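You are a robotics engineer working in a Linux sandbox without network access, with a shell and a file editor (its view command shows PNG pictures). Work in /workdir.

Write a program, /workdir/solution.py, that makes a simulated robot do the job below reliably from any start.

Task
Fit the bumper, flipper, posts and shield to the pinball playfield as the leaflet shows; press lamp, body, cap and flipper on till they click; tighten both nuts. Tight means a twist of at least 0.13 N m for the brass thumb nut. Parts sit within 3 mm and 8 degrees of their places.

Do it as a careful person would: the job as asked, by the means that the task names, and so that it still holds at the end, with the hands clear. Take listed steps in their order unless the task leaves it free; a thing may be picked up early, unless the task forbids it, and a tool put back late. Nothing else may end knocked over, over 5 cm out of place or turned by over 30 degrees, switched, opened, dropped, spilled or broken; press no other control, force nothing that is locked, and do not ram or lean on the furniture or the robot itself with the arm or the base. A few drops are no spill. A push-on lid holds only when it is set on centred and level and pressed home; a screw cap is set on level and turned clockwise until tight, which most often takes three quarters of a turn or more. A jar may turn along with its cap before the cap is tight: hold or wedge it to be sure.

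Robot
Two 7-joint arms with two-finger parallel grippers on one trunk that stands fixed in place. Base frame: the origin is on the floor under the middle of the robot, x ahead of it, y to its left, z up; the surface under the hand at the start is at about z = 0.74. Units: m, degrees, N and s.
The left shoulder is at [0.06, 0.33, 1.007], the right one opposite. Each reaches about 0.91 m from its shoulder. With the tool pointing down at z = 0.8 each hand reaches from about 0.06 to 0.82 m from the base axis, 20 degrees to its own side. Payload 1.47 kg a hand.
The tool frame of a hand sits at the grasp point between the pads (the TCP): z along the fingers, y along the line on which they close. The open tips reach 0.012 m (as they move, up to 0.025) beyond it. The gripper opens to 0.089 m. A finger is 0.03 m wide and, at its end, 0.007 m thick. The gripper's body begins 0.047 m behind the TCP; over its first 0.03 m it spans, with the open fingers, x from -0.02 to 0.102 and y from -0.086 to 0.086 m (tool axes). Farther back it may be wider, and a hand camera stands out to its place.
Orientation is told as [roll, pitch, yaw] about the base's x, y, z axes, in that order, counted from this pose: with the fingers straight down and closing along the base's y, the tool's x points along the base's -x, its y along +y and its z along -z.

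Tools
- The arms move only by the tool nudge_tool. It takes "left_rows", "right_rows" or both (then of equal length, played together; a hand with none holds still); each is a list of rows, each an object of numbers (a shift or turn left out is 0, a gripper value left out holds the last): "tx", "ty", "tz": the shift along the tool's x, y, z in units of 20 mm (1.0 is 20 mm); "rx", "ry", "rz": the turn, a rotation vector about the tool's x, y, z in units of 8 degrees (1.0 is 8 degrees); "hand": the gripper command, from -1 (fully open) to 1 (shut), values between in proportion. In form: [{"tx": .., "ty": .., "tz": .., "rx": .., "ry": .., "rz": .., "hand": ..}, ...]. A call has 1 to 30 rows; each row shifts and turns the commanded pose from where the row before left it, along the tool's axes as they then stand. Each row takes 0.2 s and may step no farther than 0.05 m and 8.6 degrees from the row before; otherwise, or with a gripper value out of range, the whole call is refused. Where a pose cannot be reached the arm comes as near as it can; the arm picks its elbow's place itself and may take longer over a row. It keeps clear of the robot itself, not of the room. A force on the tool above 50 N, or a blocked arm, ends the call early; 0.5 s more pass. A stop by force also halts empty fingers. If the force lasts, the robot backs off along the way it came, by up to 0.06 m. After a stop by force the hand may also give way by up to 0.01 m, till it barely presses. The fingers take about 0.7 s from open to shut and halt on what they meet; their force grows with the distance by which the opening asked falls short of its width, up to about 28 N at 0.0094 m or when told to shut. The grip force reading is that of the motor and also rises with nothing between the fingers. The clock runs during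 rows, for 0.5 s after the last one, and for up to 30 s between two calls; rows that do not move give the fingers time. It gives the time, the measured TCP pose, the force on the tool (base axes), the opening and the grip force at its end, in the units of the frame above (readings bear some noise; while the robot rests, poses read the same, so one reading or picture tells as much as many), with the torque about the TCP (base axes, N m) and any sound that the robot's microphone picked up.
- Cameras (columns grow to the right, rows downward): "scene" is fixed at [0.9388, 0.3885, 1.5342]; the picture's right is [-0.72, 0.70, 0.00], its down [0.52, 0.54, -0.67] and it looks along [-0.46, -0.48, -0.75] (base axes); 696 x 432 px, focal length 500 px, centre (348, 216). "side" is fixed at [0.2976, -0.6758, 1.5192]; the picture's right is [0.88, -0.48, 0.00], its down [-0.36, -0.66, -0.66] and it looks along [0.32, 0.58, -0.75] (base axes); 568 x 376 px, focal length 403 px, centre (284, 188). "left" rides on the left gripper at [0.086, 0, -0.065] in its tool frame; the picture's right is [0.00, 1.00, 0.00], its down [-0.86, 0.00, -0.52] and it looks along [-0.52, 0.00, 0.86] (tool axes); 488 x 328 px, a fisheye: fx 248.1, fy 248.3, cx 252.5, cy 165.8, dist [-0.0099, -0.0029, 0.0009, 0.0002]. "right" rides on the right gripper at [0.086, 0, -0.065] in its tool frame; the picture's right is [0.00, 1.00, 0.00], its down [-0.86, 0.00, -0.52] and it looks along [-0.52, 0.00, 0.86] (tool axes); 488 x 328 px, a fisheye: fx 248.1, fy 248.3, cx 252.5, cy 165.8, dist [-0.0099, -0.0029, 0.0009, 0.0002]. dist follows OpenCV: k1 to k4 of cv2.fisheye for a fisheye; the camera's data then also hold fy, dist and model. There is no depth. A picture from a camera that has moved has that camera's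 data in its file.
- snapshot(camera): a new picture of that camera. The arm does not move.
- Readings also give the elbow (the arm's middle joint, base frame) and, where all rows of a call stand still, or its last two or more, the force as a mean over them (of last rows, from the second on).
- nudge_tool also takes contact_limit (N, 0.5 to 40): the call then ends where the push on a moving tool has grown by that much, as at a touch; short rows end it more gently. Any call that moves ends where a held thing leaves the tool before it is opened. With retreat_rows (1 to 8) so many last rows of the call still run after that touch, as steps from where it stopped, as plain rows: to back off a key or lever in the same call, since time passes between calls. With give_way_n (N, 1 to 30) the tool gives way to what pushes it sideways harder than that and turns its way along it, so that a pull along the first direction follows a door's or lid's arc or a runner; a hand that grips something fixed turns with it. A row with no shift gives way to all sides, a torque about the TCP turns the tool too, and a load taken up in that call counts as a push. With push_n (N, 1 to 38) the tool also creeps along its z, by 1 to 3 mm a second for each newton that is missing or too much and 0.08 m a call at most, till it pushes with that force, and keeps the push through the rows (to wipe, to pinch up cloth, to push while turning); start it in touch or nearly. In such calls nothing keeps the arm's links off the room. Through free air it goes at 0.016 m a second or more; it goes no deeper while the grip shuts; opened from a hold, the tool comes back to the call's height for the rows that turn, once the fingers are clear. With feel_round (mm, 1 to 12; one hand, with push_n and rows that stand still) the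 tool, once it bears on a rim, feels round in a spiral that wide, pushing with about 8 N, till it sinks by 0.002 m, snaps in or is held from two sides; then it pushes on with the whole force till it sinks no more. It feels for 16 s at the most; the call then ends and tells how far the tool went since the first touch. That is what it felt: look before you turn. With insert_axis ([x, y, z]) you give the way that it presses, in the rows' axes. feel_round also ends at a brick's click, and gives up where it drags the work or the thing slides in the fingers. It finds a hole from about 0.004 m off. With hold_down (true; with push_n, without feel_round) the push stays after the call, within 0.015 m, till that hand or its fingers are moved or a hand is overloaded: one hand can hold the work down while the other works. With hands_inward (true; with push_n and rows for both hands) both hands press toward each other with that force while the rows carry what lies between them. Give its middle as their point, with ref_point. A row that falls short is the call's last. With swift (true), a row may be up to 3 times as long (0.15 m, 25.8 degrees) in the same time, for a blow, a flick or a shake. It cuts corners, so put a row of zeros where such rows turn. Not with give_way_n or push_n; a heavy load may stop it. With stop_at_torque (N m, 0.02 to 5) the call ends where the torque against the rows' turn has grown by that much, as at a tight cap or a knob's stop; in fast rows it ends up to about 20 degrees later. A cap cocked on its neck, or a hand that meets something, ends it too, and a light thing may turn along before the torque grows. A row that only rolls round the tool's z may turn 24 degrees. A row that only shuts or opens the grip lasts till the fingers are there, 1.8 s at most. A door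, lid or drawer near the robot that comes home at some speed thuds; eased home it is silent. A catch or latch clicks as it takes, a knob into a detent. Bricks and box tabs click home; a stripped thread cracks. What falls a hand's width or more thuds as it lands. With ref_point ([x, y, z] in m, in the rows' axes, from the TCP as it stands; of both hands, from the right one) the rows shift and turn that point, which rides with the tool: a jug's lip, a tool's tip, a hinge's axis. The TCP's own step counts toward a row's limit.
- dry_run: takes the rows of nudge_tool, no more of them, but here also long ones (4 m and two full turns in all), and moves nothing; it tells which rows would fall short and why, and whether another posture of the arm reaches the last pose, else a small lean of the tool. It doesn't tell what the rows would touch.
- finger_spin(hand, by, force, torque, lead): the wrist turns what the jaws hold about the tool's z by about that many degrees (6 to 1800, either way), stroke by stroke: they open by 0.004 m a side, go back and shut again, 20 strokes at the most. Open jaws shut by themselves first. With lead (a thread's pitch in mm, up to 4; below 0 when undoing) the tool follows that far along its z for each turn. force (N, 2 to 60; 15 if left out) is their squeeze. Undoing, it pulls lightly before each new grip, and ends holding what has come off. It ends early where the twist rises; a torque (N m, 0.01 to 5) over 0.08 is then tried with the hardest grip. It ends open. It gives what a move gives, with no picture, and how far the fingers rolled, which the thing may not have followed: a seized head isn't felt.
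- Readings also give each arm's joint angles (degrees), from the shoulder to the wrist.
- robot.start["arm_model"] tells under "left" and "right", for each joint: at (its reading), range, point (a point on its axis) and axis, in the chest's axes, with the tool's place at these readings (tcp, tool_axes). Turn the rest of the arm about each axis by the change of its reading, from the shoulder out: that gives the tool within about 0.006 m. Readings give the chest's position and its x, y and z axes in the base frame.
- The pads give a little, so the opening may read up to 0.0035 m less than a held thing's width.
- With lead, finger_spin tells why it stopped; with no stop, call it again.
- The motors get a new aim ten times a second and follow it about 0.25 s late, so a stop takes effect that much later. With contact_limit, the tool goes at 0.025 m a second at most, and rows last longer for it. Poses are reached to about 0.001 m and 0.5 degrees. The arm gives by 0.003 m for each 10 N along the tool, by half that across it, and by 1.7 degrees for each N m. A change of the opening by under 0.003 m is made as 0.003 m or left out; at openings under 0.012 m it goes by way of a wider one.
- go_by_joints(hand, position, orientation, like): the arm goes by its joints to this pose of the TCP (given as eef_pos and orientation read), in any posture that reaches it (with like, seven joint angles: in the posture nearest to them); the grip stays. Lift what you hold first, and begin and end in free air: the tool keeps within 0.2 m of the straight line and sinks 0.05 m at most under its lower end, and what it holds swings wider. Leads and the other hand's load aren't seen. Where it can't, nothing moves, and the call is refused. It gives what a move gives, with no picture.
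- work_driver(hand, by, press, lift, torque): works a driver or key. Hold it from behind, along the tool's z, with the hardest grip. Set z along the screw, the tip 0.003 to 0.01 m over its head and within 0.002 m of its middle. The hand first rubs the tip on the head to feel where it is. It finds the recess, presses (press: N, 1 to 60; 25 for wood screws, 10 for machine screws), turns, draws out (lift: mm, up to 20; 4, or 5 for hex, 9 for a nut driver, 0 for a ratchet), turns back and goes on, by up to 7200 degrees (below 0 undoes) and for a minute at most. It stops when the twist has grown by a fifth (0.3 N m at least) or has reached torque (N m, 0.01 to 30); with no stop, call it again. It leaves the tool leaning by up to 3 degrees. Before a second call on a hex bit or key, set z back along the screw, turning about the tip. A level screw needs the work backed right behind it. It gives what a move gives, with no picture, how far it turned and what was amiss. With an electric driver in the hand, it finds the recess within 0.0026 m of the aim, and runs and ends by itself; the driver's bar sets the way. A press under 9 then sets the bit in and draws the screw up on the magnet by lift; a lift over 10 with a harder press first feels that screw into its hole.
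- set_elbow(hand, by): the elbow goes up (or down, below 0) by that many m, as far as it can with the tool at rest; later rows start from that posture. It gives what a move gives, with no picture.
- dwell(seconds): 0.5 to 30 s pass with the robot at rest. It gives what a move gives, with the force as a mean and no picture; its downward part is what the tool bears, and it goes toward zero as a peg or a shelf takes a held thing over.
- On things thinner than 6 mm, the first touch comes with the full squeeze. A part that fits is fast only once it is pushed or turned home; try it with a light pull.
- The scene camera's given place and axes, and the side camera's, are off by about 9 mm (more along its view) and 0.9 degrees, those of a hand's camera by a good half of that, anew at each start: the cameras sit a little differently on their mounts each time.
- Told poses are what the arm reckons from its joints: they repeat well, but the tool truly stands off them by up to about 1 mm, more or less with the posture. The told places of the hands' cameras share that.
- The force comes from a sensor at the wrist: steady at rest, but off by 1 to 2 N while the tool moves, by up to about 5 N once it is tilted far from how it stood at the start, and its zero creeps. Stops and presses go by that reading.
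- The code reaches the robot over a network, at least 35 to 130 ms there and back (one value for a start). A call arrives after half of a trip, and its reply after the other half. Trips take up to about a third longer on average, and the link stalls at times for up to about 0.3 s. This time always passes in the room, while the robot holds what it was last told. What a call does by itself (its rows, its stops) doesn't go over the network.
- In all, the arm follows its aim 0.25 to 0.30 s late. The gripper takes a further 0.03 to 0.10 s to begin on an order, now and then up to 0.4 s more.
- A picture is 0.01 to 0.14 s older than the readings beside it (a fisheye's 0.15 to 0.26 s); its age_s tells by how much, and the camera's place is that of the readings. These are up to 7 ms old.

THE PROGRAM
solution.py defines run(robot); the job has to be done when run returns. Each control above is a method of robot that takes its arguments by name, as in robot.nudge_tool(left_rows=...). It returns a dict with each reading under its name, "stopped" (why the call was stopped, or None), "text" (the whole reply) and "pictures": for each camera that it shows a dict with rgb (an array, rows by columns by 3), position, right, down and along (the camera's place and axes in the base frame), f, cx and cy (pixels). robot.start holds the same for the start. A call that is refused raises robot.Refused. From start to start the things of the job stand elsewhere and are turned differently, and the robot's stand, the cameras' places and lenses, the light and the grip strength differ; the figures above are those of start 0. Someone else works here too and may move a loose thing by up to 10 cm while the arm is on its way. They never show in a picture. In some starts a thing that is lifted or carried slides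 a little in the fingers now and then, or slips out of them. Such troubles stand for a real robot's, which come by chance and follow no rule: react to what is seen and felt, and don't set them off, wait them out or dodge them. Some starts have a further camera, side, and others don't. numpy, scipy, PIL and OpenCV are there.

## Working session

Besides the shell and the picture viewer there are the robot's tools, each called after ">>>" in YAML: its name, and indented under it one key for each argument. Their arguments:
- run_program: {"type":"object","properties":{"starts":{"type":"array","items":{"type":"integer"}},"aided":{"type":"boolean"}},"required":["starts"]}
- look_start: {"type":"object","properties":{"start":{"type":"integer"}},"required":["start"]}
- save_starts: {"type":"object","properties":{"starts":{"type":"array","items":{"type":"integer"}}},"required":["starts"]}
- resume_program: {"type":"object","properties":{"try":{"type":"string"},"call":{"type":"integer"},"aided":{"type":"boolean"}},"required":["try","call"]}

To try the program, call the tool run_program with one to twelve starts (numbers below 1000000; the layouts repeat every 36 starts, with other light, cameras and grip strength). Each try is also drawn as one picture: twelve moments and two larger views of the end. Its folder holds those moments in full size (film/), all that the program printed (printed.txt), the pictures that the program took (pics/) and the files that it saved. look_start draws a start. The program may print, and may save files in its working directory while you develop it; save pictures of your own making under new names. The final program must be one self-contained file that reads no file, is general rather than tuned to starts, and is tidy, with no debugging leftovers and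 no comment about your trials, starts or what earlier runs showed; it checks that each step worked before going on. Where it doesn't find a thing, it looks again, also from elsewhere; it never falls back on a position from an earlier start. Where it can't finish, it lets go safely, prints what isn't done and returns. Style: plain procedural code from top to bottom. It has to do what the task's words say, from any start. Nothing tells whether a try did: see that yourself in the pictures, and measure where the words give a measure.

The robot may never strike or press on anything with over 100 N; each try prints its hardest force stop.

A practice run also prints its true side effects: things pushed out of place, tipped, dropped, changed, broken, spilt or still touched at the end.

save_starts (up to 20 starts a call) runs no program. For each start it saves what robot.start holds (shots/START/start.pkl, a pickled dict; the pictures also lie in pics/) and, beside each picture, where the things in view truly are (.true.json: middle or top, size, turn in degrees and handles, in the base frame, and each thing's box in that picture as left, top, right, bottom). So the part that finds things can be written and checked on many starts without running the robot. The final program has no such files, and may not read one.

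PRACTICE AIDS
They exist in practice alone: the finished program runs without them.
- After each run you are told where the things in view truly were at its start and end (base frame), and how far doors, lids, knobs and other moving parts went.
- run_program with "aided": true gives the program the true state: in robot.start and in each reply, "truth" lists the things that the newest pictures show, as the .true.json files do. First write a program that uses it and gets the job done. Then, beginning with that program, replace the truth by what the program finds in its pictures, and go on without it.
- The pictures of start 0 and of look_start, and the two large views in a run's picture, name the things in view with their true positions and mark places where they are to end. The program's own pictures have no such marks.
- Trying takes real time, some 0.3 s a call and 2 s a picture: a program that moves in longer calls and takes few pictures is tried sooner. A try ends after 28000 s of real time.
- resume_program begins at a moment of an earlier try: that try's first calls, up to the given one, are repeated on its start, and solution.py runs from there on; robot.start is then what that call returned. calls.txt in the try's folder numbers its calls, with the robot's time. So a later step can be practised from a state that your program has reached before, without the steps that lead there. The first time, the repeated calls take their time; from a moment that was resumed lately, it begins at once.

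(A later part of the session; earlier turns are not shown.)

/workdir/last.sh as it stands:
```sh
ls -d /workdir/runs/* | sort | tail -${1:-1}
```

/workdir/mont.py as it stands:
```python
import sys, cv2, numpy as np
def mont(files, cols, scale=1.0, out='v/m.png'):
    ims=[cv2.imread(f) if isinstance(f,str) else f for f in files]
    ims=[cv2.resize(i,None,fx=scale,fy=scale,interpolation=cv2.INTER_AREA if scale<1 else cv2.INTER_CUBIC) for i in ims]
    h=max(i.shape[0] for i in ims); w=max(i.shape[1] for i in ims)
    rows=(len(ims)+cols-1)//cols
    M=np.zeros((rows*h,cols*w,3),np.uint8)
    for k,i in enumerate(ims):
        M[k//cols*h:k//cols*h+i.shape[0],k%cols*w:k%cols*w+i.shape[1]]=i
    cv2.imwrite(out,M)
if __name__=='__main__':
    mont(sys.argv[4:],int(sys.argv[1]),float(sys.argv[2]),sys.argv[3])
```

```bash
cd /workdir && cat src/h_plan.py src/i_look.py
```

```text
# ---------------------------------------------------------------- choosing how to hold a part

def grip(point, width, depth, azimuths=(90, 270), floor=1.5, cost=0.0, tilts=(0, 180)):
    """Where the pads take a part that rests within a range of tilts, in its own frame and in millimetres.

    The tips reach a depth past the point and stay above the floor; the camera faces one of the azimuths.
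    """
    return SimpleNamespace(point=np.array(point) * MM, width=width * MM, depth=depth * MM, azimuths=azimuths,
                           floor=floor * MM, cost=cost, tilts=tilts)


def shield_grip(corner):
    """From a corner of the shield to the side across from it."""
    first, second = np.delete(HOLES_MM, corner, 0)
    along = unit(second - first)
    across = first + along * ((HOLES_MM[corner] - first) @ along) - HOLES_MM[corner]
    return grip((*HOLES_MM[corner] + across / 2, 1.5), np.linalg.norm(across) + 19.4, 6,
                (heading(along), heading(-along)), floor=-12)


GRIPS = {
    "spring": [grip((0, 0, 5.5), 21.4, 4)],
    "skirt": [grip((0, 0, 14.5), 25.6, 5, floor=9.5)],
    "ring": [grip((0, 0, 42.5), 74, 7), grip((0, 0, 42.5), 56, 7, (0, 180, 30, -30, 150, 210), tilts=(0, 10)),
             grip((0, 24, 41.2), 5, 5, (0, 180), cost=2, tilts=(45, 70))],
    "lamp": [grip((0, 0, 16.5), 12.8, 5)],
    "body": [grip((0, 0, 25), 48, 6)],
    "cap": [grip((0, 0, 11), 55.7, 5)],
    "flipper": [grip((0, 0, 10), 24.1, 6, (0, 180)), grip((26, 0, 10), 77, 6, cost=1.5)],
    "post": [grip((0, 0, 14), 15, 7), grip((0, 0, 20.5), 13, 3.5, floor=16.5, cost=2)],
    "shield": [shield_grip(corner) for corner in (0, 1)],
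    "nut": [grip((0, 0, 9), 19.3, 5)],
}
TILTS = (0, 10, -10, 20, -20, 28.5, -28.5, 36, -36, 45, 57, 64)


def tilt_of(pose):
    return np.degrees(np.arccos(np.clip(pose[2, 2], -1, 1)))


def holds_of(part):
    """The ways to hold a part as it lies, with the simplest first; each has the tool's pose in the part's frame."""
    holds = []
    level = tilt_of(part.pose) < 8
    for spot in GRIPS[part.name]:
        if not spot.tilts[0] <= tilt_of(part.pose) <= spot.tilts[1]:
            continue
        point, tip = apply(part.pose, spot.point), tip_reach(spot.width)
        floor = max(TABLE_Z + 1.5 * MM, level * (part.pose[2, 3] + spot.floor))
        azimuths = spot.azimuths[:1] if level and KINDS[part.name].period == 0 else spot.azimuths
        for azimuth, tilt in itertools.product(azimuths, TILTS):
            options, taken = [], []
            for aside in np.array((0, 4, -4, 8, -8, 10.5, -10.5, 12.5, -12.5)) * MM:
                tool = tool_pose(point, heading(part.pose[:, 0]) + azimuth, tilt) @ shift(aside, 0, spot.depth - tip)
                tool[2, 3] += max(floor - apply(tool, [(-0.015, 0, tip), (0.015, 0, tip)])[:, 2].min(), 0)
                x, _, z = apply(inverse(tool), point)
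                inset = min(0.015 - abs(x), tip - z)
                local = inverse(part.pose) @ tool
                if inset > 1.5 * MM:
                    cost = 0.004 / inset + abs(x) / 0.02 + (tilt / 60) ** 2 + (180 - tilt_of(local)) / 30
                    options.append((spot.cost + cost, x, local))
            for cost, x, local in sorted(options, key=lambda option: option[0]):
                if all(abs(x - other) > 6 * MM for other in taken):
                    taken.append(x)
                    holds += [SimpleNamespace(tool=local, point=spot.point, width=spot.width, cost=cost + extra,
                                              opening=min(spot.width + play, FULL_OPENING))
                              for play, extra in ((0.014, 0), (0.007, 1))]
    return sorted(holds, key=lambda hold: hold.cost)


def variants(name, pose):
    """The poses in which a part is just the same."""
    step = KINDS[name].period or (15 if abs(pose[2, 2]) > 0.99 else 180)
    return np.array([pose @ turn("z", yaw) for yaw in range(0, 360, step)])


def efforts(arm, relief, tools, points):
    """How hard it is for an arm to take each of some tool poses; endless where it lacks reach or room."""
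    costs = np.full(len(tools), np.inf)
    wrists = tools[:, :3, 3] - 0.25 * tools[:, :3, 2] - arm.shoulder
    usable = np.flatnonzero(np.linalg.norm(wrists, axis=1) < 0.73)
    usable = usable[margin(relief, apply(tools[usable], points[::7])) > 0]
    if len(usable):
        outward = tools[usable]
        outward[:, :3, 3] += 0.012 * unit(wrists[usable] * (1, 1, 0))
        joints, reached = solve_joints(arm, np.concatenate([outward, raised(outward)]))
        reached = reached.reshape(2, -1).all(0)
        joints, usable = joints[:len(usable)][reached], usable[reached]
    if len(usable):
        room = margin(relief, np.hstack([apply(tools[usable], points), forearm_points(arm, joints)]))
        spare = np.minimum(joints - arm.limits[:, 0], arm.limits[:, 1] - joints).min(1)
        costs[usable] = np.where((room > 0) & (spare > 8), 4 / np.maximum(room, 1), np.inf)
        costs[usable] += (joints[:, 6] / 250) ** 2 + (joints[:, 4] / 90) ** 2 + (15 / spare) ** 2
    return costs


def easiest(job, relief, tools, opening, extra=0.0):
    """The arm and the tool pose that are the least effort, or (None, None)."""
    costs = np.array([efforts(arm, relief, tools, hand_points(opening)) + extra + 0.3 * is_parked(arm)
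                      for arm in job.arms.values()])
    hand, best = np.unravel_index(costs.argmin(), costs.shape)
    return (job.arms[HANDS[hand]], tools[best]) if np.isfinite(costs.min()) else (None, None)


def plan_move(job, relief, part, goals, limit=np.inf, sweep=0):
    """The easiest way for one hand to take a part to one of some poses, or None.

    At the goal the hand must be free to go round by the sweep.
    """
    best = None
    starts = variants(part.name, part.pose) if abs(part.pose[2, 2]) > 0.99 else part.pose[None]
    for hold in holds_of(part):
        points = hand_points(hold.width, hold.opening)
        for arm in job.arms.values():
            first = efforts(arm, relief, starts @ hold.tool, points) if hold.cost + 0.5 < limit else [np.inf]
            if hold.cost + min(first) + 0.25 < limit:
                second = maximum_filter1d(efforts(arm, relief, goals @ hold.tool, points), sweep // 15 + 1, mode="wrap")
                if hold.cost + min(first) + min(second) < limit:
                    limit = hold.cost + min(first) + min(second)
                    best = SimpleNamespace(arm=arm, part=part, hold=hold, start=starts[np.argmin(first)], relief=relief,
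                                           goal=goals[np.argmin(second)], cost=limit, direct=True)
    return best


def free_spots(job, relief):
    """Places on the bare table with room round them, as near as may be to both arms."""
    grid = plane_grid(WORK_LOW, WORK_HIGH, MAP_STEP)[..., :2]
    bare = np.uint8((sample(relief[0], (grid - WORK_LOW) / MM) < TABLE_Z + MM) & (job.table > 0))
    room = np.minimum(cv2.distanceTransform(bare, cv2.DIST_L2, 5) * MAP_STEP, 0.065)
    return peaks(np.float32(room * (1 - 0.6 * np.linalg.norm(grid - (0.42, 0), axis=-1))), 0.25, 3, 0.025)


def plan_set_down(job, relief, part, goals, limit, sweep):
    """The easiest way to lay a part elsewhere on the table so that it can be fitted from there, or None."""
    stages = []
    tilt = KINDS[part.name].tilts[0]
    for spot in free_spots(job, relief):
        for pose in rest_poses(part.name, spot, (tilt,), 0.0, 45):
            onward = plan_move(job, relief, SimpleNamespace(name=part.name, pose=pose), goals,
                               min([limit - 1.5] + [cost + 2 for cost, _ in stages]), sweep)
            stages += [(onward.cost, pose)] if onward else []
    best = None
    for cost, pose in sorted(stages, key=lambda stage: stage[0]):
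        plan = plan_move(job, relief, part, variants(part.name, shift(z=MM) @ pose), limit - cost)
        if plan:
            best, plan.direct, limit = plan, False, cost + plan.cost
    return best


def plan_step(job, step, parts):
    """How to bring one of some loose parts to its seat, directly or by way of the table."""
    goals = variants(step.name, job.board @ step.seat @ shift(z=step.drop))
    reliefs = [make_relief(job, part) for part in parts]
    for sweep in (90, 30) if step.name == "nut" else (0,):
        plans = [plan_move(job, relief, part, goals, np.inf, sweep) for relief, part in zip(reliefs, parts)]
        plan = min(filter(None, plans), key=lambda plan: plan.cost, default=None)
        for relief, part in zip(reliefs, parts):
            plan = plan or plan_set_down(job, relief, part, goals, np.inf, sweep)
        if plan:
            return plan
    return None


# ---------------------------------------------------------------- the leaflet's steps

def leaflet_step(name, at, seat, entry, yaw=0, drop=0.0, click=False):
    """A part's place on the playfield, with its heights in millimetres: seated, and on meeting its pin.

    It may be let go by the drop above its seat.
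    """
    return SimpleNamespace(name=name, seat=upright(*np.array((*at, seat)) * MM, yaw), rise=(entry - seat) * MM,
                           drop=drop * MM, click=click, part=None, done=False)


def leaflet_steps():
    return [leaflet_step("spring", BUMPER_MM, 0, 33),
            leaflet_step("skirt", BUMPER_MM, 2.8, 33),
            leaflet_step("ring", BUMPER_MM, -14.3, 6),
            leaflet_step("lamp", BUMPER_MM, 24.7, 33, drop=4.5, click=True),
            leaflet_step("body", BUMPER_MM, 21, 51, drop=1.3, click=True),
            leaflet_step("cap", BUMPER_MM, 46.2, 52, drop=1.3, click=True),
            leaflet_step("flipper", SHAFT_MM, 1.9, 17, yaw=210, drop=1.3, click=True),
            *(leaflet_step("post", stud, 0, 36) for stud in STUDS_MM),
            leaflet_step("shield", np.mean(STUDS_MM, 0), 24, 36),
            *(leaflet_step("nut", stud, 27, 36) for stud in STUDS_MM[1:])]


# ---------------------------------------------------------------- looking round

def find_board(job):
    """A first rough pose of the playfield, from the pictures at hand or else from over the table."""
    pictures = job.robot.start["pictures"]
    job.board, score = max((match_print(make_view(pictures[hand])) for hand in HANDS), key=lambda match: match[1])
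    for arm, y in itertools.product(job.arms.values(), (0.1, 0.35)):
        pose = tool_pose((0.5, y * arm.side, HIGH_Z), 0, 31)
        if score < 0.35 and travel(job, arm, pose, make_relief(job)):
            job.board, score = max((job.board, score), match_print(look(job, arm)), key=lambda match: match[1])
    note("board", score) #dev
    return score > 0.25


def calibrate(job, arm):
    """Finds where a hand's camera truly sits by viewing the print from several sides; gives the views."""
    centre = job.board[:3, 3]
    outward = unit((centre - arm.shoulder) * (1, 1, 0))
    relief = make_relief(job)
    views = []
    for tilts, spins, distance in (((5, 15, 25, 35), (-90, 0, 90), 0.13), ((35, 45, 55), (90, 0, -90), 0.15)):
        poses = np.array([tool_pose(centre, heading(outward), tilt) @ shift(z=-distance) for tilt in tilts])
        pose = poses[solve_joints(arm, frame(0.02 * outward) @ poses)[1].argmax()]
        views += [look(job, arm) for spin in spins if travel(job, arm, pose @ turn("z", spin), relief)]
    tracks = [locate_print(view, job.board) for view in views]
    good = [(view, track) for view, track in zip(views, tracks) if track.share > 0.4]
    if len(good) >= 3:
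        arm.mount, board = fit_mount(*zip(*good))
        job.board = upright(*board[:3, 3], heading(board[:, 0]))
    note("calib", arm.name, len(good), untwist(arm.mount).round(1)) #dev
    return [mounted(view, arm.mount) for view in views]


def sweep_table(job, arm, aside=0.0):
    """Views of the table round the playfield, as far as it lies on an arm's side."""
    relief = make_relief(job)
    lanes = [y for y in job.board[1, 3] + aside + np.array((-0.32, -0.11, 0.11, 0.32)) if y * arm.side > 0]
    poses = [tool_pose((0.42, y, 0.93), 0, 31) for y in lanes] + [tool_pose((0.66, y, 0.93), 0, 40) for y in lanes[::-1]]
    return [look(job, arm) for pose in poses if travel(job, arm, pose, relief)]


def survey(job):
    """Calibrates both cameras and maps the table with all that lies on it."""
    views = []
    for arm in job.arms.values():
        set_opening(job, arm, 0)
        views += calibrate(job, arm) + sweep_table(job, arm)
    for view in views: keep(job, "survey", view) #dev
    job.leaflets = find_leaflets(job, views)
    job.table = find_table(job, views)
    doubtful = {name: find_parts(job, views, name) for name in KINDS}
    for name, places in doubtful.items():
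        look_closer(job, name, places)
    job.clutter = find_clutter(job, views)


def look_at(job, point, count=2):
    """Close views of a point from different sides."""
    relief = make_relief(job)
    angles = np.array(list(itertools.product(range(0, 360, 30), (5, 20, 35, 50))))
    tools = np.array([tool_pose(point, *pair) for pair in angles]) @ frame(-apply(CAMERA_IN_TOOL, (0, -0.04, 0.22)))
    extra = angles[:, 1] / 40
    views = []
    for _ in range(count):
        arm, tool = easiest(job, relief, tools, 0.0, extra)
        if arm is not None and travel(job, arm, tool, relief):
            if gap_now(job, arm) > 0.002:
                set_opening(job, arm, 0)
            views.append(look(job, arm))
            keep(job, "close", views[-1]) #dev
            extra = extra + 3 * np.maximum(1 - abs(wrap(angles[:, 0] - heading(tool[:, 0]))) / 120, 0)
    return views


def look_closer(job, name, places):
    """Looks for the missing parts of a kind at some places, one after the other."""
    for place in places[:3]:
        views = look_at(job, place) if missing(job, name) else []
        if views:
            find_parts(job, views, name)


def find_again(job, name, places):
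    """Looks for missing parts first where they may be and then all over the table."""
    look_closer(job, name, places)
    for aside in (0.0, -0.07):
        if missing(job, name):
            views = []
            for arm in job.arms.values():
                set_opening(job, arm, 0)
                views += sweep_table(job, arm, aside)
            for view in views: keep(job, "again", view) #dev
            look_closer(job, name, find_parts(job, views, name))


def forget(job, part):
    job.parts = [other for other in job.parts if other is not part]


def follow_board(job, view):
    """Brings the playfield's pose up to date from a view."""
    track = track_print(view, job.board, (8, 5, 3, 2), (4, 4, 0.3, 0.05, 0.05, 1.5))
    note("   board", track.count, round(track.share, 2), untwist(inverse(job.board) @ track.pose).round(1)) #dev
    if track.count > 80:
        job.board = upright(*track.pose[:3, 3], heading(track.pose[:, 0]))
        for step in job.steps:
            if step.part is not None:
                step.part.pose = job.board @ step.seat
    return track.count > 80
```

```bash
cd /workdir && cat src/j_hand.py src/k_run.py; cat dev.py
```

```text
# ---------------------------------------------------------------- taking and setting down

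def sink_to(job, arm, pose, heights):
    """Comes down over a pose by stages, each of which makes up for the sideways miss of the one before."""
    miss = np.zeros(2)
    for height in heights:
        glide(job, arm, shift(*-miss, height) @ pose, step=0.01)
        miss += 0.7 * (tool_now(job, arm) - pose)[:2, 3]
    return shift(*-miss) @ pose


def touch_down(job, arm, pose):
    return glide(job, arm, pose, 0.002, contact_limit=3)


def lift(job, arm, height):
    glide(job, arm, shift(z=height) @ arm.aim)


def compliance(job, arm):
    """How far the tool gives way for each newton on it, by its own spring and by those of the joints."""
    (tool,), (places,), (axes,) = forward(arm, reading(job, arm, "joint angles")[None])
    levers = np.cross(axes, tool[:3, 3] - places)
    return (levers.T @ levers + 0.15 * (np.eye(3) + np.outer(tool[:3, 2], tool[:3, 2]))) * MM


def bear_down(job, arm, rest, push, over=None):
    """One step toward pushing straight down with a force, if asked over a place; gives the push.

    The rest is the force that is read in free air.
    """
    change = 0.9 * compliance(job, arm) @ (reading(job, arm, "force") - rest - push * UP)
    if over is not None:
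        change[:2] += 0.7 * (over - reading(job, arm, "eef_pos")[:2])
    glide(job, arm, frame(change) @ arm.aim, 0.002)
    return (reading(job, arm, "force") - rest)[2]


def holding(job, arm):
    return arm.held is not None and gap_now(job, arm) > 0.0015 and abs(gap_now(job, arm) - arm.held.hold.width) < 0.004


def let_go(job, arm):
    part, arm.held = arm.held, None
    part.pose = tool_now(job, arm) @ part.in_hand
    set_opening(job, arm, part.hold.opening)


def take(job, plan):
    """Picks a part up as planned; False if it isn't there or doesn't stay in the fingers."""
    arm, part, hold = plan.arm, plan.part, plan.hold
    set_opening(job, arm, hold.opening)
    if not travel(job, arm, raised(plan.start @ hold.tool), plan.relief):
        return False
    glide(job, arm, shift(z=0.045) @ plan.start @ hold.tool)
    view = look(job, arm)
    score, part.pose = sight([view], part.name, [plan.start], 0.008, 0.001)
    note("   resight", round(score, 2), untwist(inverse(plan.start) @ part.pose).round(1)) #dev
    keep(job, "pre", view, part) #dev
    if score > KINDS[part.name].least + 0.1:
        glide(job, arm, sink_to(job, arm, part.pose @ hold.tool, (0.03,)), 0.004, contact_limit=5)
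        if job.state["stopped"]: st(job, arm, "down") #dev
        set_opening(job, arm, 0)
        part.hold, part.in_hand = hold, inverse(tool_now(job, arm)) @ part.pose
        part.in_hand[1, 3] -= apply(part.in_hand, hold.point)[1]
        arm.held = part
        if not holding(job, arm):
            st(job, arm, "grip") #dev
            let_go(job, arm)
    lift(job, arm, raised(plan.start @ hold.tool)[2, 3] - arm.aim[2, 3])
    return holding(job, arm)


def set_down(job, arm, pose, relief):
    """Lays the held part on the table."""
    tool = pose @ inverse(arm.held.in_hand)
    if not travel(job, arm, raised(tool), relief) or not holding(job, arm):
        return False
    glide(job, arm, shift(z=0.02) @ tool)
    touch_down(job, arm, shift(z=-0.003) @ tool)
    st(job, arm, "set down") #dev
    part, kept = arm.held, holding(job, arm)
    let_go(job, arm)
    part.pose = resting(part.name, middle_of(part), heading(pose[:, 2]) + 90 if pose[2, 2] < 0.99 else heading(pose[:, 0]), tilt_of(pose))
    glide(job, arm, raised(tool))
    return kept


def see_in_hand(job, arm, view):
    """Finds how the held part sits in the fingers; it may have turned or slid down between them."""
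    part, shape = arm.held, SHAPES[arm.held.name]
    mounted(view, arm.mount, fingers=False)
    pose = view.tool @ part.in_hand
    about = upright(*apply(pose, part.hold.point), heading(view.tool[:, 1]) + 90)
    long = KINDS[part.name].period > 0
    turns = itertools.product((0,), (0, 4, -4, 8, -8, 12, -12), (0, 3, -3)) if long else [(0, 0, 0)]
    guesses = [about @ twist((0, 0, 0, *angles)) @ inverse(about) @ pose for angles in turns]
    guesses.sort(key=lambda guess: -edge_scores(view, shape, guess)[0])
    slack = (1, 0.6, 0.4, 1, 4, 2) if long else (0.5, 0.3, 0.3, 0.3, 0.5, 0.3)
    score, fitted = max((fit_shape([view], shape, pose, slack, about, guess) for guess in guesses[:3]),
                        key=lambda fit: fit[0])
    note("   inhand", round(score, 2), untwist(inverse(about) @ fitted @ inverse(pose) @ about).round(1), true_offset(job, part.name, pose, about)) #dev
    part.pose, part.in_hand = fitted, inverse(view.tool) @ fitted
    keep(job, "hov", view, part, nominal=pose, about=about) #dev
    return score


def feel_way(job, arm, rest):
    """Frees a held part that has caught on its pin: by a light push, or else by feeling round."""
    caught = tool_now(job, arm)[2, 3]
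    for push in (4, 6):
        bear_down(job, arm, rest, push)
    st(job, arm, "shove") #dev
    if tool_now(job, arm)[2, 3] > caught - 2 * MM:
        nudge(job, arm, [{}] * 3, push_n=6, feel_round=3, insert_axis=(-UP @ arm.aim[:3, :3]).tolist())
        st(job, arm, "feel") #dev
    for _ in range(5):
        if np.linalg.norm(reading(job, arm, "force") - rest) > 1.2:
            bear_down(job, arm, rest, 0.3)
    arm.aim = tool_now(job, arm)


def set_on(job, plan, step):
    """Threads the held part onto its pin and lowers it to its seat."""
    arm, part = plan.arm, plan.part
    seat = shift(z=-step.drop) @ inverse(job.board) @ plan.goal
    enough = NUT_RUN + 1.6 * MM if step.name == "nut" else step.drop + 1.5 * MM
    if not travel(job, arm, raised(plan.goal @ plan.hold.tool), plan.relief):
        return False
    for _ in range(3):
        if not holding(job, arm):
            return False
        glide(job, arm, shift(z=max(step.rise + 0.01, 0.025)) @ job.board @ seat @ inverse(part.in_hand))
        view = look(job, arm)
        if not follow_board(job, view) or not holding(job, arm):
            return False
        see_in_hand(job, arm, view)
        end = sink_to(job, arm, job.board @ seat @ inverse(part.in_hand), step.rise + np.array((0.007, 0.003)))
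        rest = reading(job, arm, "force")
        for felt in range(3):
            touch_down(job, arm, shift(z=end[2, 3] - arm.aim[2, 3] + max(step.drop - 0.001, 0) - 0.002) @ arm.aim)
            st(job, arm, "touch") #dev
            if not holding(job, arm) or tool_now(job, arm)[2, 3] - end[2, 3] < enough:
                return holding(job, arm)
            if felt < 2:
                feel_way(job, arm, rest)
        lift(job, arm, end[2, 3] + step.rise + 0.01 - arm.aim[2, 3])
    return False


# ---------------------------------------------------------------- pressing and tightening

GRIP_PUSH = 20
MOST_PUSH = 41
NUT_RUN = 5.3 * MM
NUT_PITCH = 0.85 * MM
NUT_TWIST = 0.19


def press(job, arm, over, most):
    """Pushes down over a place, ever harder and at last with a small circling, until there is a click."""
    start, rest, push = tool_now(job, arm), reading(job, arm, "force"), 0.0
    eased = arm.aim
    circling = list(arc((0, 0), 2 * MM, 6)[0]) * (most == MOST_PUSH)
    for aside in [0.0] * int(most / 4 + 1) + circling:
        if job.clicked or np.linalg.norm((tool_now(job, arm) - start)[:3, 3]) > 4.5 * MM:
            break
        push = bear_down(job, arm, rest, min(push + 5, most), over + aside)
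        st(job, arm, "push") #dev
    note("   pressed", round(push), job.clicked) #dev
    glide(job, arm, eased, 0.003)
    st(job, arm, "eased") #dev


def press_home(job, step):
    """Presses a seated part with the fingertips."""
    opening = 0.036 if step.name == "body" else 0.0
    relief = make_relief(job, step.part)
    top = apply(step.seat, (0, 0, SHAPES[step.name].points[:, 2].max() + MM))
    angles = list(itertools.product(range(0, 360, 15), (0, 12, 24, 36)))
    tools = np.array([tool_pose(top, azimuth, tilt) @ shift(0.0145 * (tilt > 0), 0, -tip_reach(opening))
                      for azimuth, tilt in angles])
    arm, tool = easiest(job, relief, shift(z=0.005) @ job.board @ tools, opening, np.array(angles)[:, 1] / 6)
    if arm is None or not travel(job, arm, raised(tool), make_relief(job)):
        return
    tool = inverse(job.board) @ shift(z=-0.005) @ tool
    set_opening(job, arm, opening)
    glide(job, arm, shift(z=0.03) @ job.board @ tool)
    if follow_board(job, look(job, arm)):
        tool = job.board @ tool
        touched = touch_down(job, arm, shift(z=-0.005) @ sink_to(job, arm, tool, (0.012, 0.006)))
        st(job, arm, "top") #dev
        if touched and tool_now(job, arm)[2, 3] - tool[2, 3] < 0.003:
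            press(job, arm, tool[:2, 3], MOST_PUSH)
        lift(job, arm, 0.05)


def screwed(pose, axis, angle, depth=0.0):
    """A pose turned clockwise round an upright axis and lowered."""
    return frame(axis) @ upright(0, 0, -depth, -angle) @ frame(-axis) @ pose


def screw(job, arm, axis, angle, depth=0.0, pace=8, **options):
    """Turns the hand clockwise round an upright axis while it sinks; gives the angle that it went."""
    count = int(abs(angle) / pace - 1e-6) + 1
    row = rows_between(arm.aim, screwed(arm.aim, axis, angle / count, depth / count), 1, pace + 0.1)
    aim = screwed(arm.aim, axis, angle, depth)
    arm.aim = tool_now(job, arm) if nudge(job, arm, row * count, swift=pace > 8, **options) else aim
    return angle - (heading(arm.aim[:, 1]) - heading(aim[:, 1]) + 60) % 360 + 60


def twist_now(job, arm, axis):
    """The twist on the hand round an upright axis, as the mean of some readings."""
    twists = []
    for _ in range(3):
        call(job, "dwell", seconds=0.5)
        lever = reading(job, arm, "eef_pos") - axis
        twists.append((reading(job, arm, "ft_torque") + np.cross(lever, reading(job, arm, "force")))[2])
    note("     twists", np.round(twists, 3), reading(job, arm, "force")) #dev
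    return np.mean(twists)


def tighten(job, plan, step):
    """Runs the held nut down its stud stroke by stroke and twists it tight."""
    arm, nut = plan.arm, plan.part
    axis = (job.board @ step.seat)[:3, 3]
    top = tool_now(job, arm)
    top[:3, 3] += axis + NUT_RUN * UP - apply(top, nut.in_hand[:3, 3] * (1, 0, 1))
    opening = nut.hold.width + 0.007
    yaws = np.arange(-240, 241, 8)
    costs = efforts(arm, plan.relief, np.array([screwed(top, axis, yaw) for yaw in yaws]), hand_points(opening))
    barred = yaws[~np.isfinite(costs)]
    first = max([-128, *barred[barred < 0]]) + 8
    last = min([first + 248, *barred[barred > 0]]) - 8
    pace = 20 if tilt_of(top) > 178 else 8
    note("   strokes", first, last, pace) #dev
    at = depth = twist = 0.0
    arm.aim = tool_now(job, arm)
    glide(job, arm, top)
    while twist < NUT_TWIST and depth < 1.5 * NUT_RUN and holding(job, arm):
        sink = (last - at) / 360 * NUT_PITCH
        stroke = screw(job, arm, axis, last - at, sink * (depth < NUT_RUN), pace if depth + sink < 0.8 * NUT_RUN else 8,
                       stop_at_torque=0.08)
        snug = job.state["stopped"]
        at, depth = at + stroke, depth + max(stroke, 60) / 360 * NUT_PITCH
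        st(job, arm, f"stroke {depth / NUT_PITCH:.2f}") #dev
        set_opening(job, arm, opening)
        at += screw(job, arm, axis, first - at, pace=pace)
        home_in(job, arm, screwed(top, axis, at, min(depth, NUT_RUN)))
        rest = twist_now(job, arm, axis) if snug else 0.0
        set_opening(job, arm, 0)
        while snug and twist < NUT_TWIST and at < min(first + 50, last):
            at += screw(job, arm, axis, np.clip((NUT_TWIST - twist) * 50, 2.5, 8))
            twist = twist_now(job, arm, axis) - rest
            note(f"     twist {at - first:.1f} {twist:.3f}") #dev
    note(f"   tight {twist:.3f} turns {depth / NUT_PITCH:.2f} +{at - first:.0f}") #dev
    return twist >= NUT_TWIST and depth > 0.7 * NUT_RUN


# ---------------------------------------------------------------- the job

def loose_parts(job, name):
    return [part for part in job.parts if part.name == name and all(part is not step.part for step in job.steps)]


def fit_part(job, step):
    """One go at bringing a part to its seat; what goes astray is looked for again."""
    if step.name == "ring":
        for part in loose_parts(job, "ring"):
            forget(job, part)
            look_closer(job, "ring", [middle_of(part)])
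    if not loose_parts(job, step.name):
        find_again(job, step.name, [])
    plan = plan_step(job, step, loose_parts(job, step.name))
    if plan is None:
        note(step.name, "NO PLAN") #dev
        return False
    arm, part = plan.arm, plan.part
    note(step.name, arm.name, "direct" if plan.direct else "STAGE", round(plan.cost, 1), "tilts", round(180 - tilt_of(plan.start @ plan.hold.tool)), round(180 - tilt_of(plan.goal @ plan.hold.tool)), "t", job.state["clock"]) #dev
    job.clicked = False
    placed = take(job, plan) and (set_on(job, plan, step) if plan.direct else set_down(job, arm, plan.goal, plan.relief))
    if placed and plan.direct:
        if step.click:
            press(job, arm, tool_now(job, arm)[:2, 3], GRIP_PUSH)
        step.done = tighten(job, plan, step) if step.name == "nut" else job.clicked or not step.click
        let_go(job, arm)
        lift(job, arm, 0.05)
        step.part = part
        view = look(job, arm)
        follow_board(job, view)
        keep(job, "post", view, part) #dev
        note("   seated", round(likeness([view], part.name, part.pose), 2), true_offset(job, part.name, part.pose, part.pose)) #dev
    elif not placed:
        note("   LOST", gap_now(job, arm)) #dev
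        if holding(job, arm):
            set_down(job, arm, plan.start, plan.relief)
        arm.held = None
    lift(job, arm, max(CARRY_Z - arm.aim[2, 3], 0))
    if not placed:
        forget(job, part)
        find_again(job, step.name, [np.r_[arm.aim[:2, 3], TABLE_Z]])
    return True


def carry_out(job, step):
    """Does one step of the leaflet; False if it can't be done."""
    for _ in range(6):
        if step.part is None and not fit_part(job, step):
            break
        if step.part is not None:
            break
    for _ in range(3):
        if step.part is not None and step.click and not step.done:
            press_home(job, step)
            step.done = job.clicked
    return step.done


def run(robot):
    arms = {hand: make_arm(robot.start, hand) for hand in HANDS}
    job = SimpleNamespace(robot=robot, state=robot.start, settled=False, clicked=False, arms=arms, steps=leaflet_steps(),
                          board=None, parts=[], leaflets=[], clutter=np.zeros((0, 3)),
                          table=np.ones(plane_grid(WORK_LOW, WORK_HIGH, MAP_STEP).shape[:2], np.uint8))
    begin_dev(job) #dev
    for arm in arms.values():
        arm.aim = tool_now(job, arm)
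    if find_board(job):
        survey(job)
        for step in job.steps:
            checkpoint(job) #dev
            if not carry_out(job, step):
                note("FAILED", step.name) #dev
        for arm in arms.values():
            travel(job, arm, park_pose(arm), make_relief(job))
    undone = [step.name for step in job.steps if not step.done]
    print("Not done: " + ", ".join(undone) if undone else "All parts are fitted.")
    end_dev(job) #dev
import sys,pickle,time
sys.path.insert(0,'/workdir')
from core import *
np.set_printoptions(precision=3,suppress=True,linewidth=200)
def save(name,view,/,**k):
    d=dict(vars(view)); d['rgb']=view.rgb.astype(np.uint8); d['clear']=view.clear.astype(np.uint8); d['grain']=None; d['paints']={}; d.update(k)
    pickle.dump(d,open(name+'.pkl','wb'))
def load(f):
    d=pickle.load(open(f,'rb')); d['rgb']=d['rgb'].astype(np.float32); d['clear']=d['clear'].astype(np.float32); d['grain']=None; d['paints']={}; return SimpleNamespace(**d)
def begin(robot):
    job=SimpleNamespace(robot=robot,state=robot.start,settled=False,arms={h:make_arm(robot.start,h) for h in HANDS})
    for a in job.arms.values(): a.aim=tool_now(job,a)
    return job
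def go(job,arm,pose):
    q,ok=solve_joints(arm,pose[None])
    if not ok[0]: print('no ik',pose[:3,3]); return False
    return swing(job,arm,pose,q[0])
def park(job,arm): go(job,arm,tool_pose((0.33,0.5*arm.side,1.08),30*arm.side,0))
def calib(job,arm,board):
    c=board[:3,3]; az=heading(c-arm.shoulder); out=unit((c-arm.shoulder)*(1,1,0))
    views=[]
    for tilts,spins,d in [((5,15,25,35),(-90,0,90),0.13),((35,45,55),(90,0,-90),0.15)]:
        for t in tilts:
            p=tool_pose(c,az,t)@shift(z=-d)
            if solve_joints(arm,(shift(*out*0.02)@p)[None])[1][0]: break
        for s in spins:
            if go(job,arm,p@turn('z',s)):
                views.append(look(job,arm)); save(f'cal_{arm.name}_{len(views)}',views[-1])
    tr=[locate_print(v,board) for v in views]
    print([(int(t.count),round(float(t.share),2)) for t in tr])
    ok=[i for i,t in enumerate(tr) if t.share>0.4]
    arm.mount,b,sw=fit_mount([views[i] for i in ok],[tr[i] for i in ok])
    print(arm.name,'mount',untwist(arm.mount),'board',untwist(b),sw*1000)
    return b
def first_board(job):
    return max((match_print(make_view(job.robot.start['pictures'][h])) for h in HANDS),key=lambda r:r[1])[0]
def crop(view,c,half,px=380):
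    "virtual pinhole looking at c; returns image and a projector"
    c=np.array(c,float); d=unit(c-view.pose[:3,3]); r=unit(np.cross(view.pose[:3,1],d)) if abs(d[2])>0.95 else unit(np.cross(d,UP)); dn=np.cross(d,r)
    g=plane_grid((-half,-half),(half-1e-9,half-1e-9),2*half/px)
    uv=project(view,c+g[...,:1]*r+g[...,1:2]*dn).astype(np.float32)
    im=cv2.remap(view.rgb,uv,None,cv2.INTER_CUBIC).clip(0,255).astype(np.uint8)[...,::-1].copy()
    D=np.linalg.norm(c-view.pose[:3,3])
    def pr(P):
        q=np.asarray(P)-view.pose[:3,3]; s=D/(q@d)
        return np.stack([(q@r*s+half)/(2*half)*px,(q@dn*s+half)/(2*half)*px],-1)
    return im,pr
def dots(im,uv,col=(0,255,0),r=0):
    for u in np.reshape(uv,(-1,2)):
        if np.isfinite(u).all() and abs(u).max()<1e5: cv2.circle(im,(int(round(u[0])),int(round(u[1]))),r,col,-1)
def label(im,t,y=12,col=(255,255,255)): cv2.putText(im,str(t),(3,y),0,.42,(0,0,0),3); cv2.putText(im,str(t),(3,y),0,.42,col)
from mont import mont
import os
def start_no(): return int(os.getcwd().split('start')[-1].split('_')[0])
def elevation(v,T,lo=(-0.02,-0.005),hi=(0.02,0.055),step=0.00015,gamma=0.7,tick=0.005):
    "picture laid on the vertical plane through T's z axis facing the camera"
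    c=apply(inverse(T),v.pose[:3,3]); r=unit(np.cross(UP,c))
    g=plane_grid(lo,hi,step)[::-1]; P=g[...,:1]*r+g[...,1:2]*UP
    im=cv2.remap(v.rgb,project(v,apply(T,P)).astype(np.float32),None,cv2.INTER_CUBIC).clip(0,255); im=(255*(im/255)**gamma).astype(np.uint8)[...,::-1].copy()
    for x in np.arange(np.ceil(lo[0]/tick-1e-6)*tick,hi[0],tick):
        for y in np.arange(np.ceil(lo[1]/tick-1e-6)*tick,hi[1],tick):
            big=abs(round(x/tick))%2==0 and abs(round(y/tick))%2==0
            dots(im,[((x-lo[0])/step,len(g)-1-(y-lo[1])/step)],(0,0,255) if big else (0,255,0),1 if big else 0)
    label(im,f'el {np.degrees(np.arctan2(c[2]-0.02,np.hypot(*c[:2]))):.0f} d {np.linalg.norm(c):.2f}')
    return im
def overlay(v,shape,pose,px=320,half=None,text=None):
    c=apply(pose,(shape.centres.max(0)+shape.centres.min(0))/2); half=half or np.linalg.norm(np.ptp(shape.centres,axis=0))*0.5
    im,pr=crop(v,c,half,px); pts=outline_in(v,shape,pose)[0]; dots(im,pr(apply(pose,pts)),(255,0,255),1)
    if text is not None: label(im,text)
    return im
def tune(make,p0,sets,slack=(3,3,3,5,5,5),rounds=4,sig=1.5):
    "sets: list of [views,pose]; fits shape parameters"
    p=np.array(p0,float)+0.013
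    for it in range(rounds):
        S=make(p); D=[]
        for i in range(len(p)):
            for e in (1e-4,-1e-4):
                q=p.copy(); q[i]+=e; S2=make(q)
                if len(S2.points)==len(S.points): break
            D.append((S2.points-S.points)/e)
        D=np.array(D); E=[]
        for k,st in enumerate(sets):
            st[1]=fit_shape(st[0],S,st[1],slack)[1]
            for v in st[0]:
                ch=seen_edges(S,apply(inverse(st[1]),v.pose[:3,3])); E.append((k,v,D[:,ch],find_shape_edges(v,S,st[1],3 if it<2 else 1.5)))
        def cost(x):
            d=x[:len(p)]; T=[st[1]@twist(x[len(p)+6*k:][:6]) for k,st in enumerate(sets)]
            return np.concatenate([(p+d-p0)/sig,x[len(p):]/3]+[w*soften(2*((project(v,apply(T[k],P+np.tensordot(d,DD,1)))-px)*ac).sum(1)) for k,v,DD,(P,px,ac,w) in E])
        x=least_squares(cost,np.zeros(len(p)+6*len(sets)),method='lm',max_nfev=300).x; p+=x[:len(p)]
        for k,st in enumerate(sets): st[1]=st[1]@twist(x[len(p)+6*k:][:6])
        print(p.round(2),[round(float(np.mean([edge_scores(v,make(p),st[1])[0] for v in st[0]])),3) for st in sets])
    return make(p)
NAMES=dict(spring='skirt spring',skirt='yellow bumper skirt',ring='kicker ring',lamp='orange bumper lamp',body='white bumper body',cap='red bumper cap',flipper='flipper bat',post='green star post',shield='orange slingshot shield',nut='brass thumb nut')
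KIND={v:k for k,v in NAMES.items()}
def truth_poses(t):
    k=KIND[t['name']]; c=t['centre']; y=t['yaw']
    if k=='ring': return [upright(*c,y+a)@turn('x',t['tilt'])@shift(z=-0.022) for a in (0,180)]
    if k=='lamp': return [upright(*c[:2],0.7462,a)@turn('y',89)@shift(z=-0.013) for a in range(0,360,15)]
    if k=='flipper': return [upright(*c[:2],0.74,y)@shift(0.0222,0.0125)@turn('z',210)]
    if k=='shield': return [upright(*c[:2],0.758,y)@shift(0.0063,0.006)]
    return [upright(*c[:2],0.74)]
def good_views(vs,c,n=3):
    def q(v):
        if sample(v.clear,project(v,c+lifted(arc((0,0),0.03,12)[0]))).min()<0.9: return 9
        d=v.pose[:3,3]-c; return np.linalg.norm(d)**2/d[2]
    return [v for v in sorted(vs,key=q)[:n] if q(v)<1]
import glob
def survey_data(s):
    o=pickle.load(open(f'runs/009_start{s}/out.pkl','rb'))
    vs=[load(f) for f in sorted(glob.glob(f'runs/009_start{s}/s_*.pkl'))]
    vs=[v for v in vs if v.pose[1,3]<o['left'][1,3]+0.36]
    vs+=[mounted(v,o['m'+v.hand]) for v in map(load,sorted(glob.glob(f'runs/009_start{s}/cal_*.pkl')))]
    return o,vs
import builtins
def note(*a):
    with open('log.txt','a') as f: print(*[round(float(x),4) if isinstance(x,(float,np.floating)) else x for x in a],file=f)
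builtins.note=note; builtins.save=save
def known_job(robot,s=None):
    "job with offline survey results"
    s=start_no() if s is None else s
    st=pickle.load(open(f'/workdir/shots/{s}/start.pkl','rb'))
    job=pickle.load(open(f'/workdir/v/job{s}.pkl','rb')); o=pickle.load(open(f'/workdir/runs/009_start{s}/out.pkl','rb'))
    job.robot=robot; job.state=robot.start; job.settled=False; job.arms={h:make_arm(st,h) for h in HANDS}; job.clutter=np.zeros((0,3))
    for a in job.arms.values(): a.aim=tool_now(job,a); a.mount=o['m'+a.name]
    job.steps=leaflet_steps()
    for p in job.parts:
        p.placed=False; t=tilt_of(p.pose); t=min(KINDS[p.name].tilts,key=lambda x:abs(x-t))
        p.pose=resting(p.name,apply(p.pose,KINDS[p.name].middle),heading(p.pose[:,0]) if t==0 else heading(p.pose[:,2])+90,t,REST_HEIGHT*(p.name=='shield'))
    return job
def tru(job,cam,names=None):
    r=job.robot.snapshot(camera=cam)
    for t in r.get('truth',[]):
        if names is None or any(n in t['name'] for n in names): note('   truth',t['name'],(apply(inverse(job.board),t['centre'])*1000).round(1),t['yaw'],t['tilt'],(np.array(t['foot_top_z'])-0.774)*1000)
def st(job,arm,tag):
    s=job.state; p=arm.held
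    z=untwist(inverse(job.board)@tool_now(job,arm)@p.in_hand)[:3] if p is not None else apply(inverse(job.board),apply(tool_now(job,arm),(0,0,tip_reach(reading(job,arm,'opening')))))*1000
    note('  ',tag,z.round(1),'F',reading(job,arm,'force'),'op',reading(job,arm,'opening'),[l[:160] if 'force on the tool changed' not in l else 'touch' for l in s['text'].split('\n') if not l.startswith(('left','right','chest','clock','stops so'))])
builtins.st=st
def keep(job,tag,view,part=None,**k):
    job.kept=getattr(job,'kept',0)+1
    if part is not None: k.update(name=part.name,part=part.pose)
    save(f'{job.kept:03}_{part.name if part else ""}_{tag}',view,board=getattr(job,'board',None),**k)
builtins.keep=keep; builtins.probe=lambda *a:None
class Tap:
    "counts calls and remembers the newest truth"
    def __init__(s,robot): s.r=robot; s.start=robot.start; s.Refused=robot.Refused; s.truth=robot.start.get('truth',[]); s.n=0
    def __getattr__(s,k):
        def f(**a):
            r=getattr(s.r,k)(**a); s.n+=1
            if k=='snapshot': s.truth=r.get('truth',[])
            return r
        return f
T0=time.time()
def begin_dev(job): job.robot=Tap(job.robot)
def heard(job):
    l=[l[:110] for l in job.state['text'].split('\n') if l.startswith('heard') and 'snap' not in l or l.startswith('stopped') and 'as much as was asked' not in l and 'it sank' not in l]
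    if l: note('   !!',job.robot.n,l)
BOX={'flipper':apply(inverse(shift(0.0222,0.0125)@turn('z',210)),(0,0,0.011)),'shield':(-0.0063,-0.006,0.0015),'ring':(0,0,0.022),'spring':(0,0,0.0045)}
def true_offset(job,name,pose,about):
    c=apply(pose,BOX.get(name,(0,0,SHAPES[name].points[:,2].max()/2)))
    T=[t for t in job.robot.truth if t['name']==NAMES[name]]
    if not T: return ''
    t=min(T,key=lambda t:np.linalg.norm(t['centre']-c)); return f"true {((t['centre']-c)@about[:3,:3]*1e3).round(1)} tilt {t['tilt']}"
def checkpoint(job):
    d={k:v for k,v in vars(job).items() if k not in('robot','state')}
    pickle.dump(d,open(f'job_{job.robot.n:03}.pk','wb'))
def end_dev(job):
    note('END',[s.name for s in job.steps if not s.done],'clock',job.state['clock'],'real',round(time.time()-T0),'cpu',round(time.process_time()))
_keep=keep
def keep(job,tag,view,part=None,**k): _keep(job,tag,view,part,truth=job.robot.truth,**k)
for f in (begin_dev,heard,true_offset,checkpoint,end_dev,keep): setattr(builtins,f.__name__,f)
def resume(robot,d,n):
    job=SimpleNamespace(**pickle.load(open(f'/workdir/runs/{d}/job_{n:03}.pk','rb')))
    job.robot=Tap(robot); job.robot.n=n; job.state=robot.start
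    if 'left_eef_pos' not in job.state: job.state=job.robot.dwell(seconds=0.5)
    return job
def offline(run,name=None,k=0):
    "the job as it stood before the k-th step of that name"
    fs=sorted(glob.glob(f'/workdir/runs/{run}/job_*.pk'),key=lambda f:int(f[:-3].split('_')[-1]))
    i=0 if name is None else [s.name for s in leaflet_steps()].index(name)+k
    job=SimpleNamespace(**pickle.load(open(fs[i],'rb'))); return job,job.steps[i]
```

```bash
cd /workdir && ls v | head -80 | tr '\n' ' '; echo; ls runs | tr '\n' ' '; echo; ls shots | tr '\n' ' '; cat t25.py t31.py lg.sh vw.py; du -sh runs
```

```text
cl0.png cl1.png cl10.png cl11.png cl2.png cl3.png cl4.png cl5.png cl6.png cl7.png cl8.png cl9.png job0.pkl job1.pkl job10.pkl job11.pkl job2.pkl job3.pkl job4.pkl job5.pkl job6.pkl job7.pkl job8.pkl job9.pkl m.png m2.png m3.png paint.pkl t7.pkl 
003_start0 004_start0 005_start0 006_start0 006_start11 006_start21 006_start3 007_start0 007_start11 007_start12 007_start21 007_start3 007_start5 009_start0 009_start1 009_start10 009_start11 009_start2 009_start3 009_start4 009_start5 009_start6 009_start7 009_start8 009_start9 010_start0 010_start3 011_start0 012_start0 013_start0 013_start3 014_start0 014_start2 014_start4 015_start0 015_start3 016_start3 017_start3 018_start1 018_start10 018_start11 018_start12 018_start13 018_start2 018_start4 018_start5 018_start6 018_start7 018_start8 018_start9 019_start5 
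0 1 10 11 12 13 14 15 16 17 18 19 2 20 21 22 23 24 25 26 27 28 29 3 30 31 32 33 34 35 36 37 4 45 5 6 7 73 8 9 from dev import *
st0=pickle.load(open('shots/0/start.pkl','rb'))
for s in map(int,sys.argv[1:]):
    job=pickle.load(open(f'v/job{s}.pkl','rb')); job.arms={h:make_arm(st0,h) for h in HANDS}; job.steps=leaflet_steps()
    out=[]
    for sp in job.steps:
        for k in range(3):
            c=loose_parts(job,sp.name); t0=time.time()
            pl=plan_step(job,sp,c)
            if pl is None: out.append(f'{sp.name}:NONE({time.time()-t0:.0f}s)'); break
            a=pl.start@pl.hold.tool; b=pl.goal@pl.hold.tool
            if pl.cost>3.7 or not pl.direct: out.append(f'{sp.name}:{"" if pl.direct else "STAGE "}{pl.arm.name[0]} {pl.cost:.1f} {np.degrees(np.arcsin(a[2,0])):.0f}/{np.degrees(np.arcsin(b[2,0])):.0f}({time.time()-t0:.0f}s)')
            if pl.direct: sp.part=pl.part; pl.part.pose=job.board@sp.seat; break
            pose=pl.goal; pl.part.pose=resting(sp.name,apply(pose,KINDS[sp.name].middle),heading(pose[:, 2]) + 90 if pose[2, 2] < 0.99 else heading(pose[:, 0]), tilt_of(pose))
    print(s,'; '.join(out),flush=True)
from dev import *
for a in sys.argv[1:]:
  run,name=a.split(':'); job,step=offline(run,name)
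  print(a,'board',job.board[:3,3],heading(job.board[:,0]).round(),[ (l[:2,3],int(heading(l[:,0]))) for l in job.leaflets])
  if not loose_parts(job,name): print('not known'); continue
  part=max(loose_parts(job,name),key=lambda p:p.pose[0,3]); print(name,middle_of(part),'yaw',heading(part.pose[:,0]).round(),'in board',apply(inverse(job.board),part.pose[:3,3]),'clutter',np.sort(np.linalg.norm((job.clutter-middle_of(part))[:,:2],axis=1))[:1])
  relief=make_relief(job,part); starts=variants(name,part.pose) if abs(part.pose[2,2])>0.99 else part.pose[None]
  L=[]
  for hold in holds_of(part):
    if hold.opening-hold.width>0.01: continue
    o=[]
    for arm in job.arms.values():
        T=starts@hold.tool; q,ok=solve_joints(arm,T); ok2=solve_joints(arm,raised(T))[1]
        P=hand_points(hold.width,hold.opening); e=np.isfinite(efforts(arm,relief,T,P))
        f=margin(relief,apply(T,P[P[:,2]>-0.035]))>0; b=margin(relief,apply(T,P[P[:,2]<=-0.035]))>0
        o.append(''.join(sorted(set('.' if not k else 'r' if not k2 else 'F' if not x else 'B' if not y else '+' if z else 'e' for k,k2,x,y,z in zip(ok,ok2,f,b,e)))))
    if set(''.join(o))!={'.'}: L.append(f"w{hold.width*1e3:.0f} az{heading((part.pose@hold.tool)[:,0]):.0f} t{np.degrees(np.arcsin((part.pose@hold.tool)[2,0])):.0f} x{apply(inverse(hold.tool),hold.point)[0]*1e3:.0f} {'|'.join(o)}")
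  print('; '.join(sorted(L)[:22]))
# lg.sh N [grep -v pattern]
for d in $(sh /workdir/last.sh ${1:-1}); do echo "== $(basename $d)"; grep -Ev "${2:-^$}" $d/log.txt | sed -E "s/ +/ /g; s/\['touch'\]/T/g; s/ \[\]//; s/\[ /[/g; s/ \]/]/g"; done
from dev import *
# vw.py run patterns...
d=sys.argv[1] if '/' in sys.argv[1] else sorted(glob.glob(f'runs/{sys.argv[1]}'))[-1]
ims=[]
for pat in sys.argv[2:]:
    for f in sorted(glob.glob(f'{d}/{pat}.pkl')):
        v=load(f)
        if os.environ.get('RAW') or not hasattr(v,'part'):
            im=v.rgb.astype(np.uint8)[...,::-1].copy(); label(im,os.path.basename(f)[:-4]); ims.append(im)
        else: ims.append(overlay(v,SHAPES[v.name],v.part,int(os.environ.get('PX',320)),half=float(os.environ.get('HALF',0)) or None,text=os.path.basename(f)[:-4]))
mont(ims,int(os.environ.get('COLS',4)))
1.7G	runs
```

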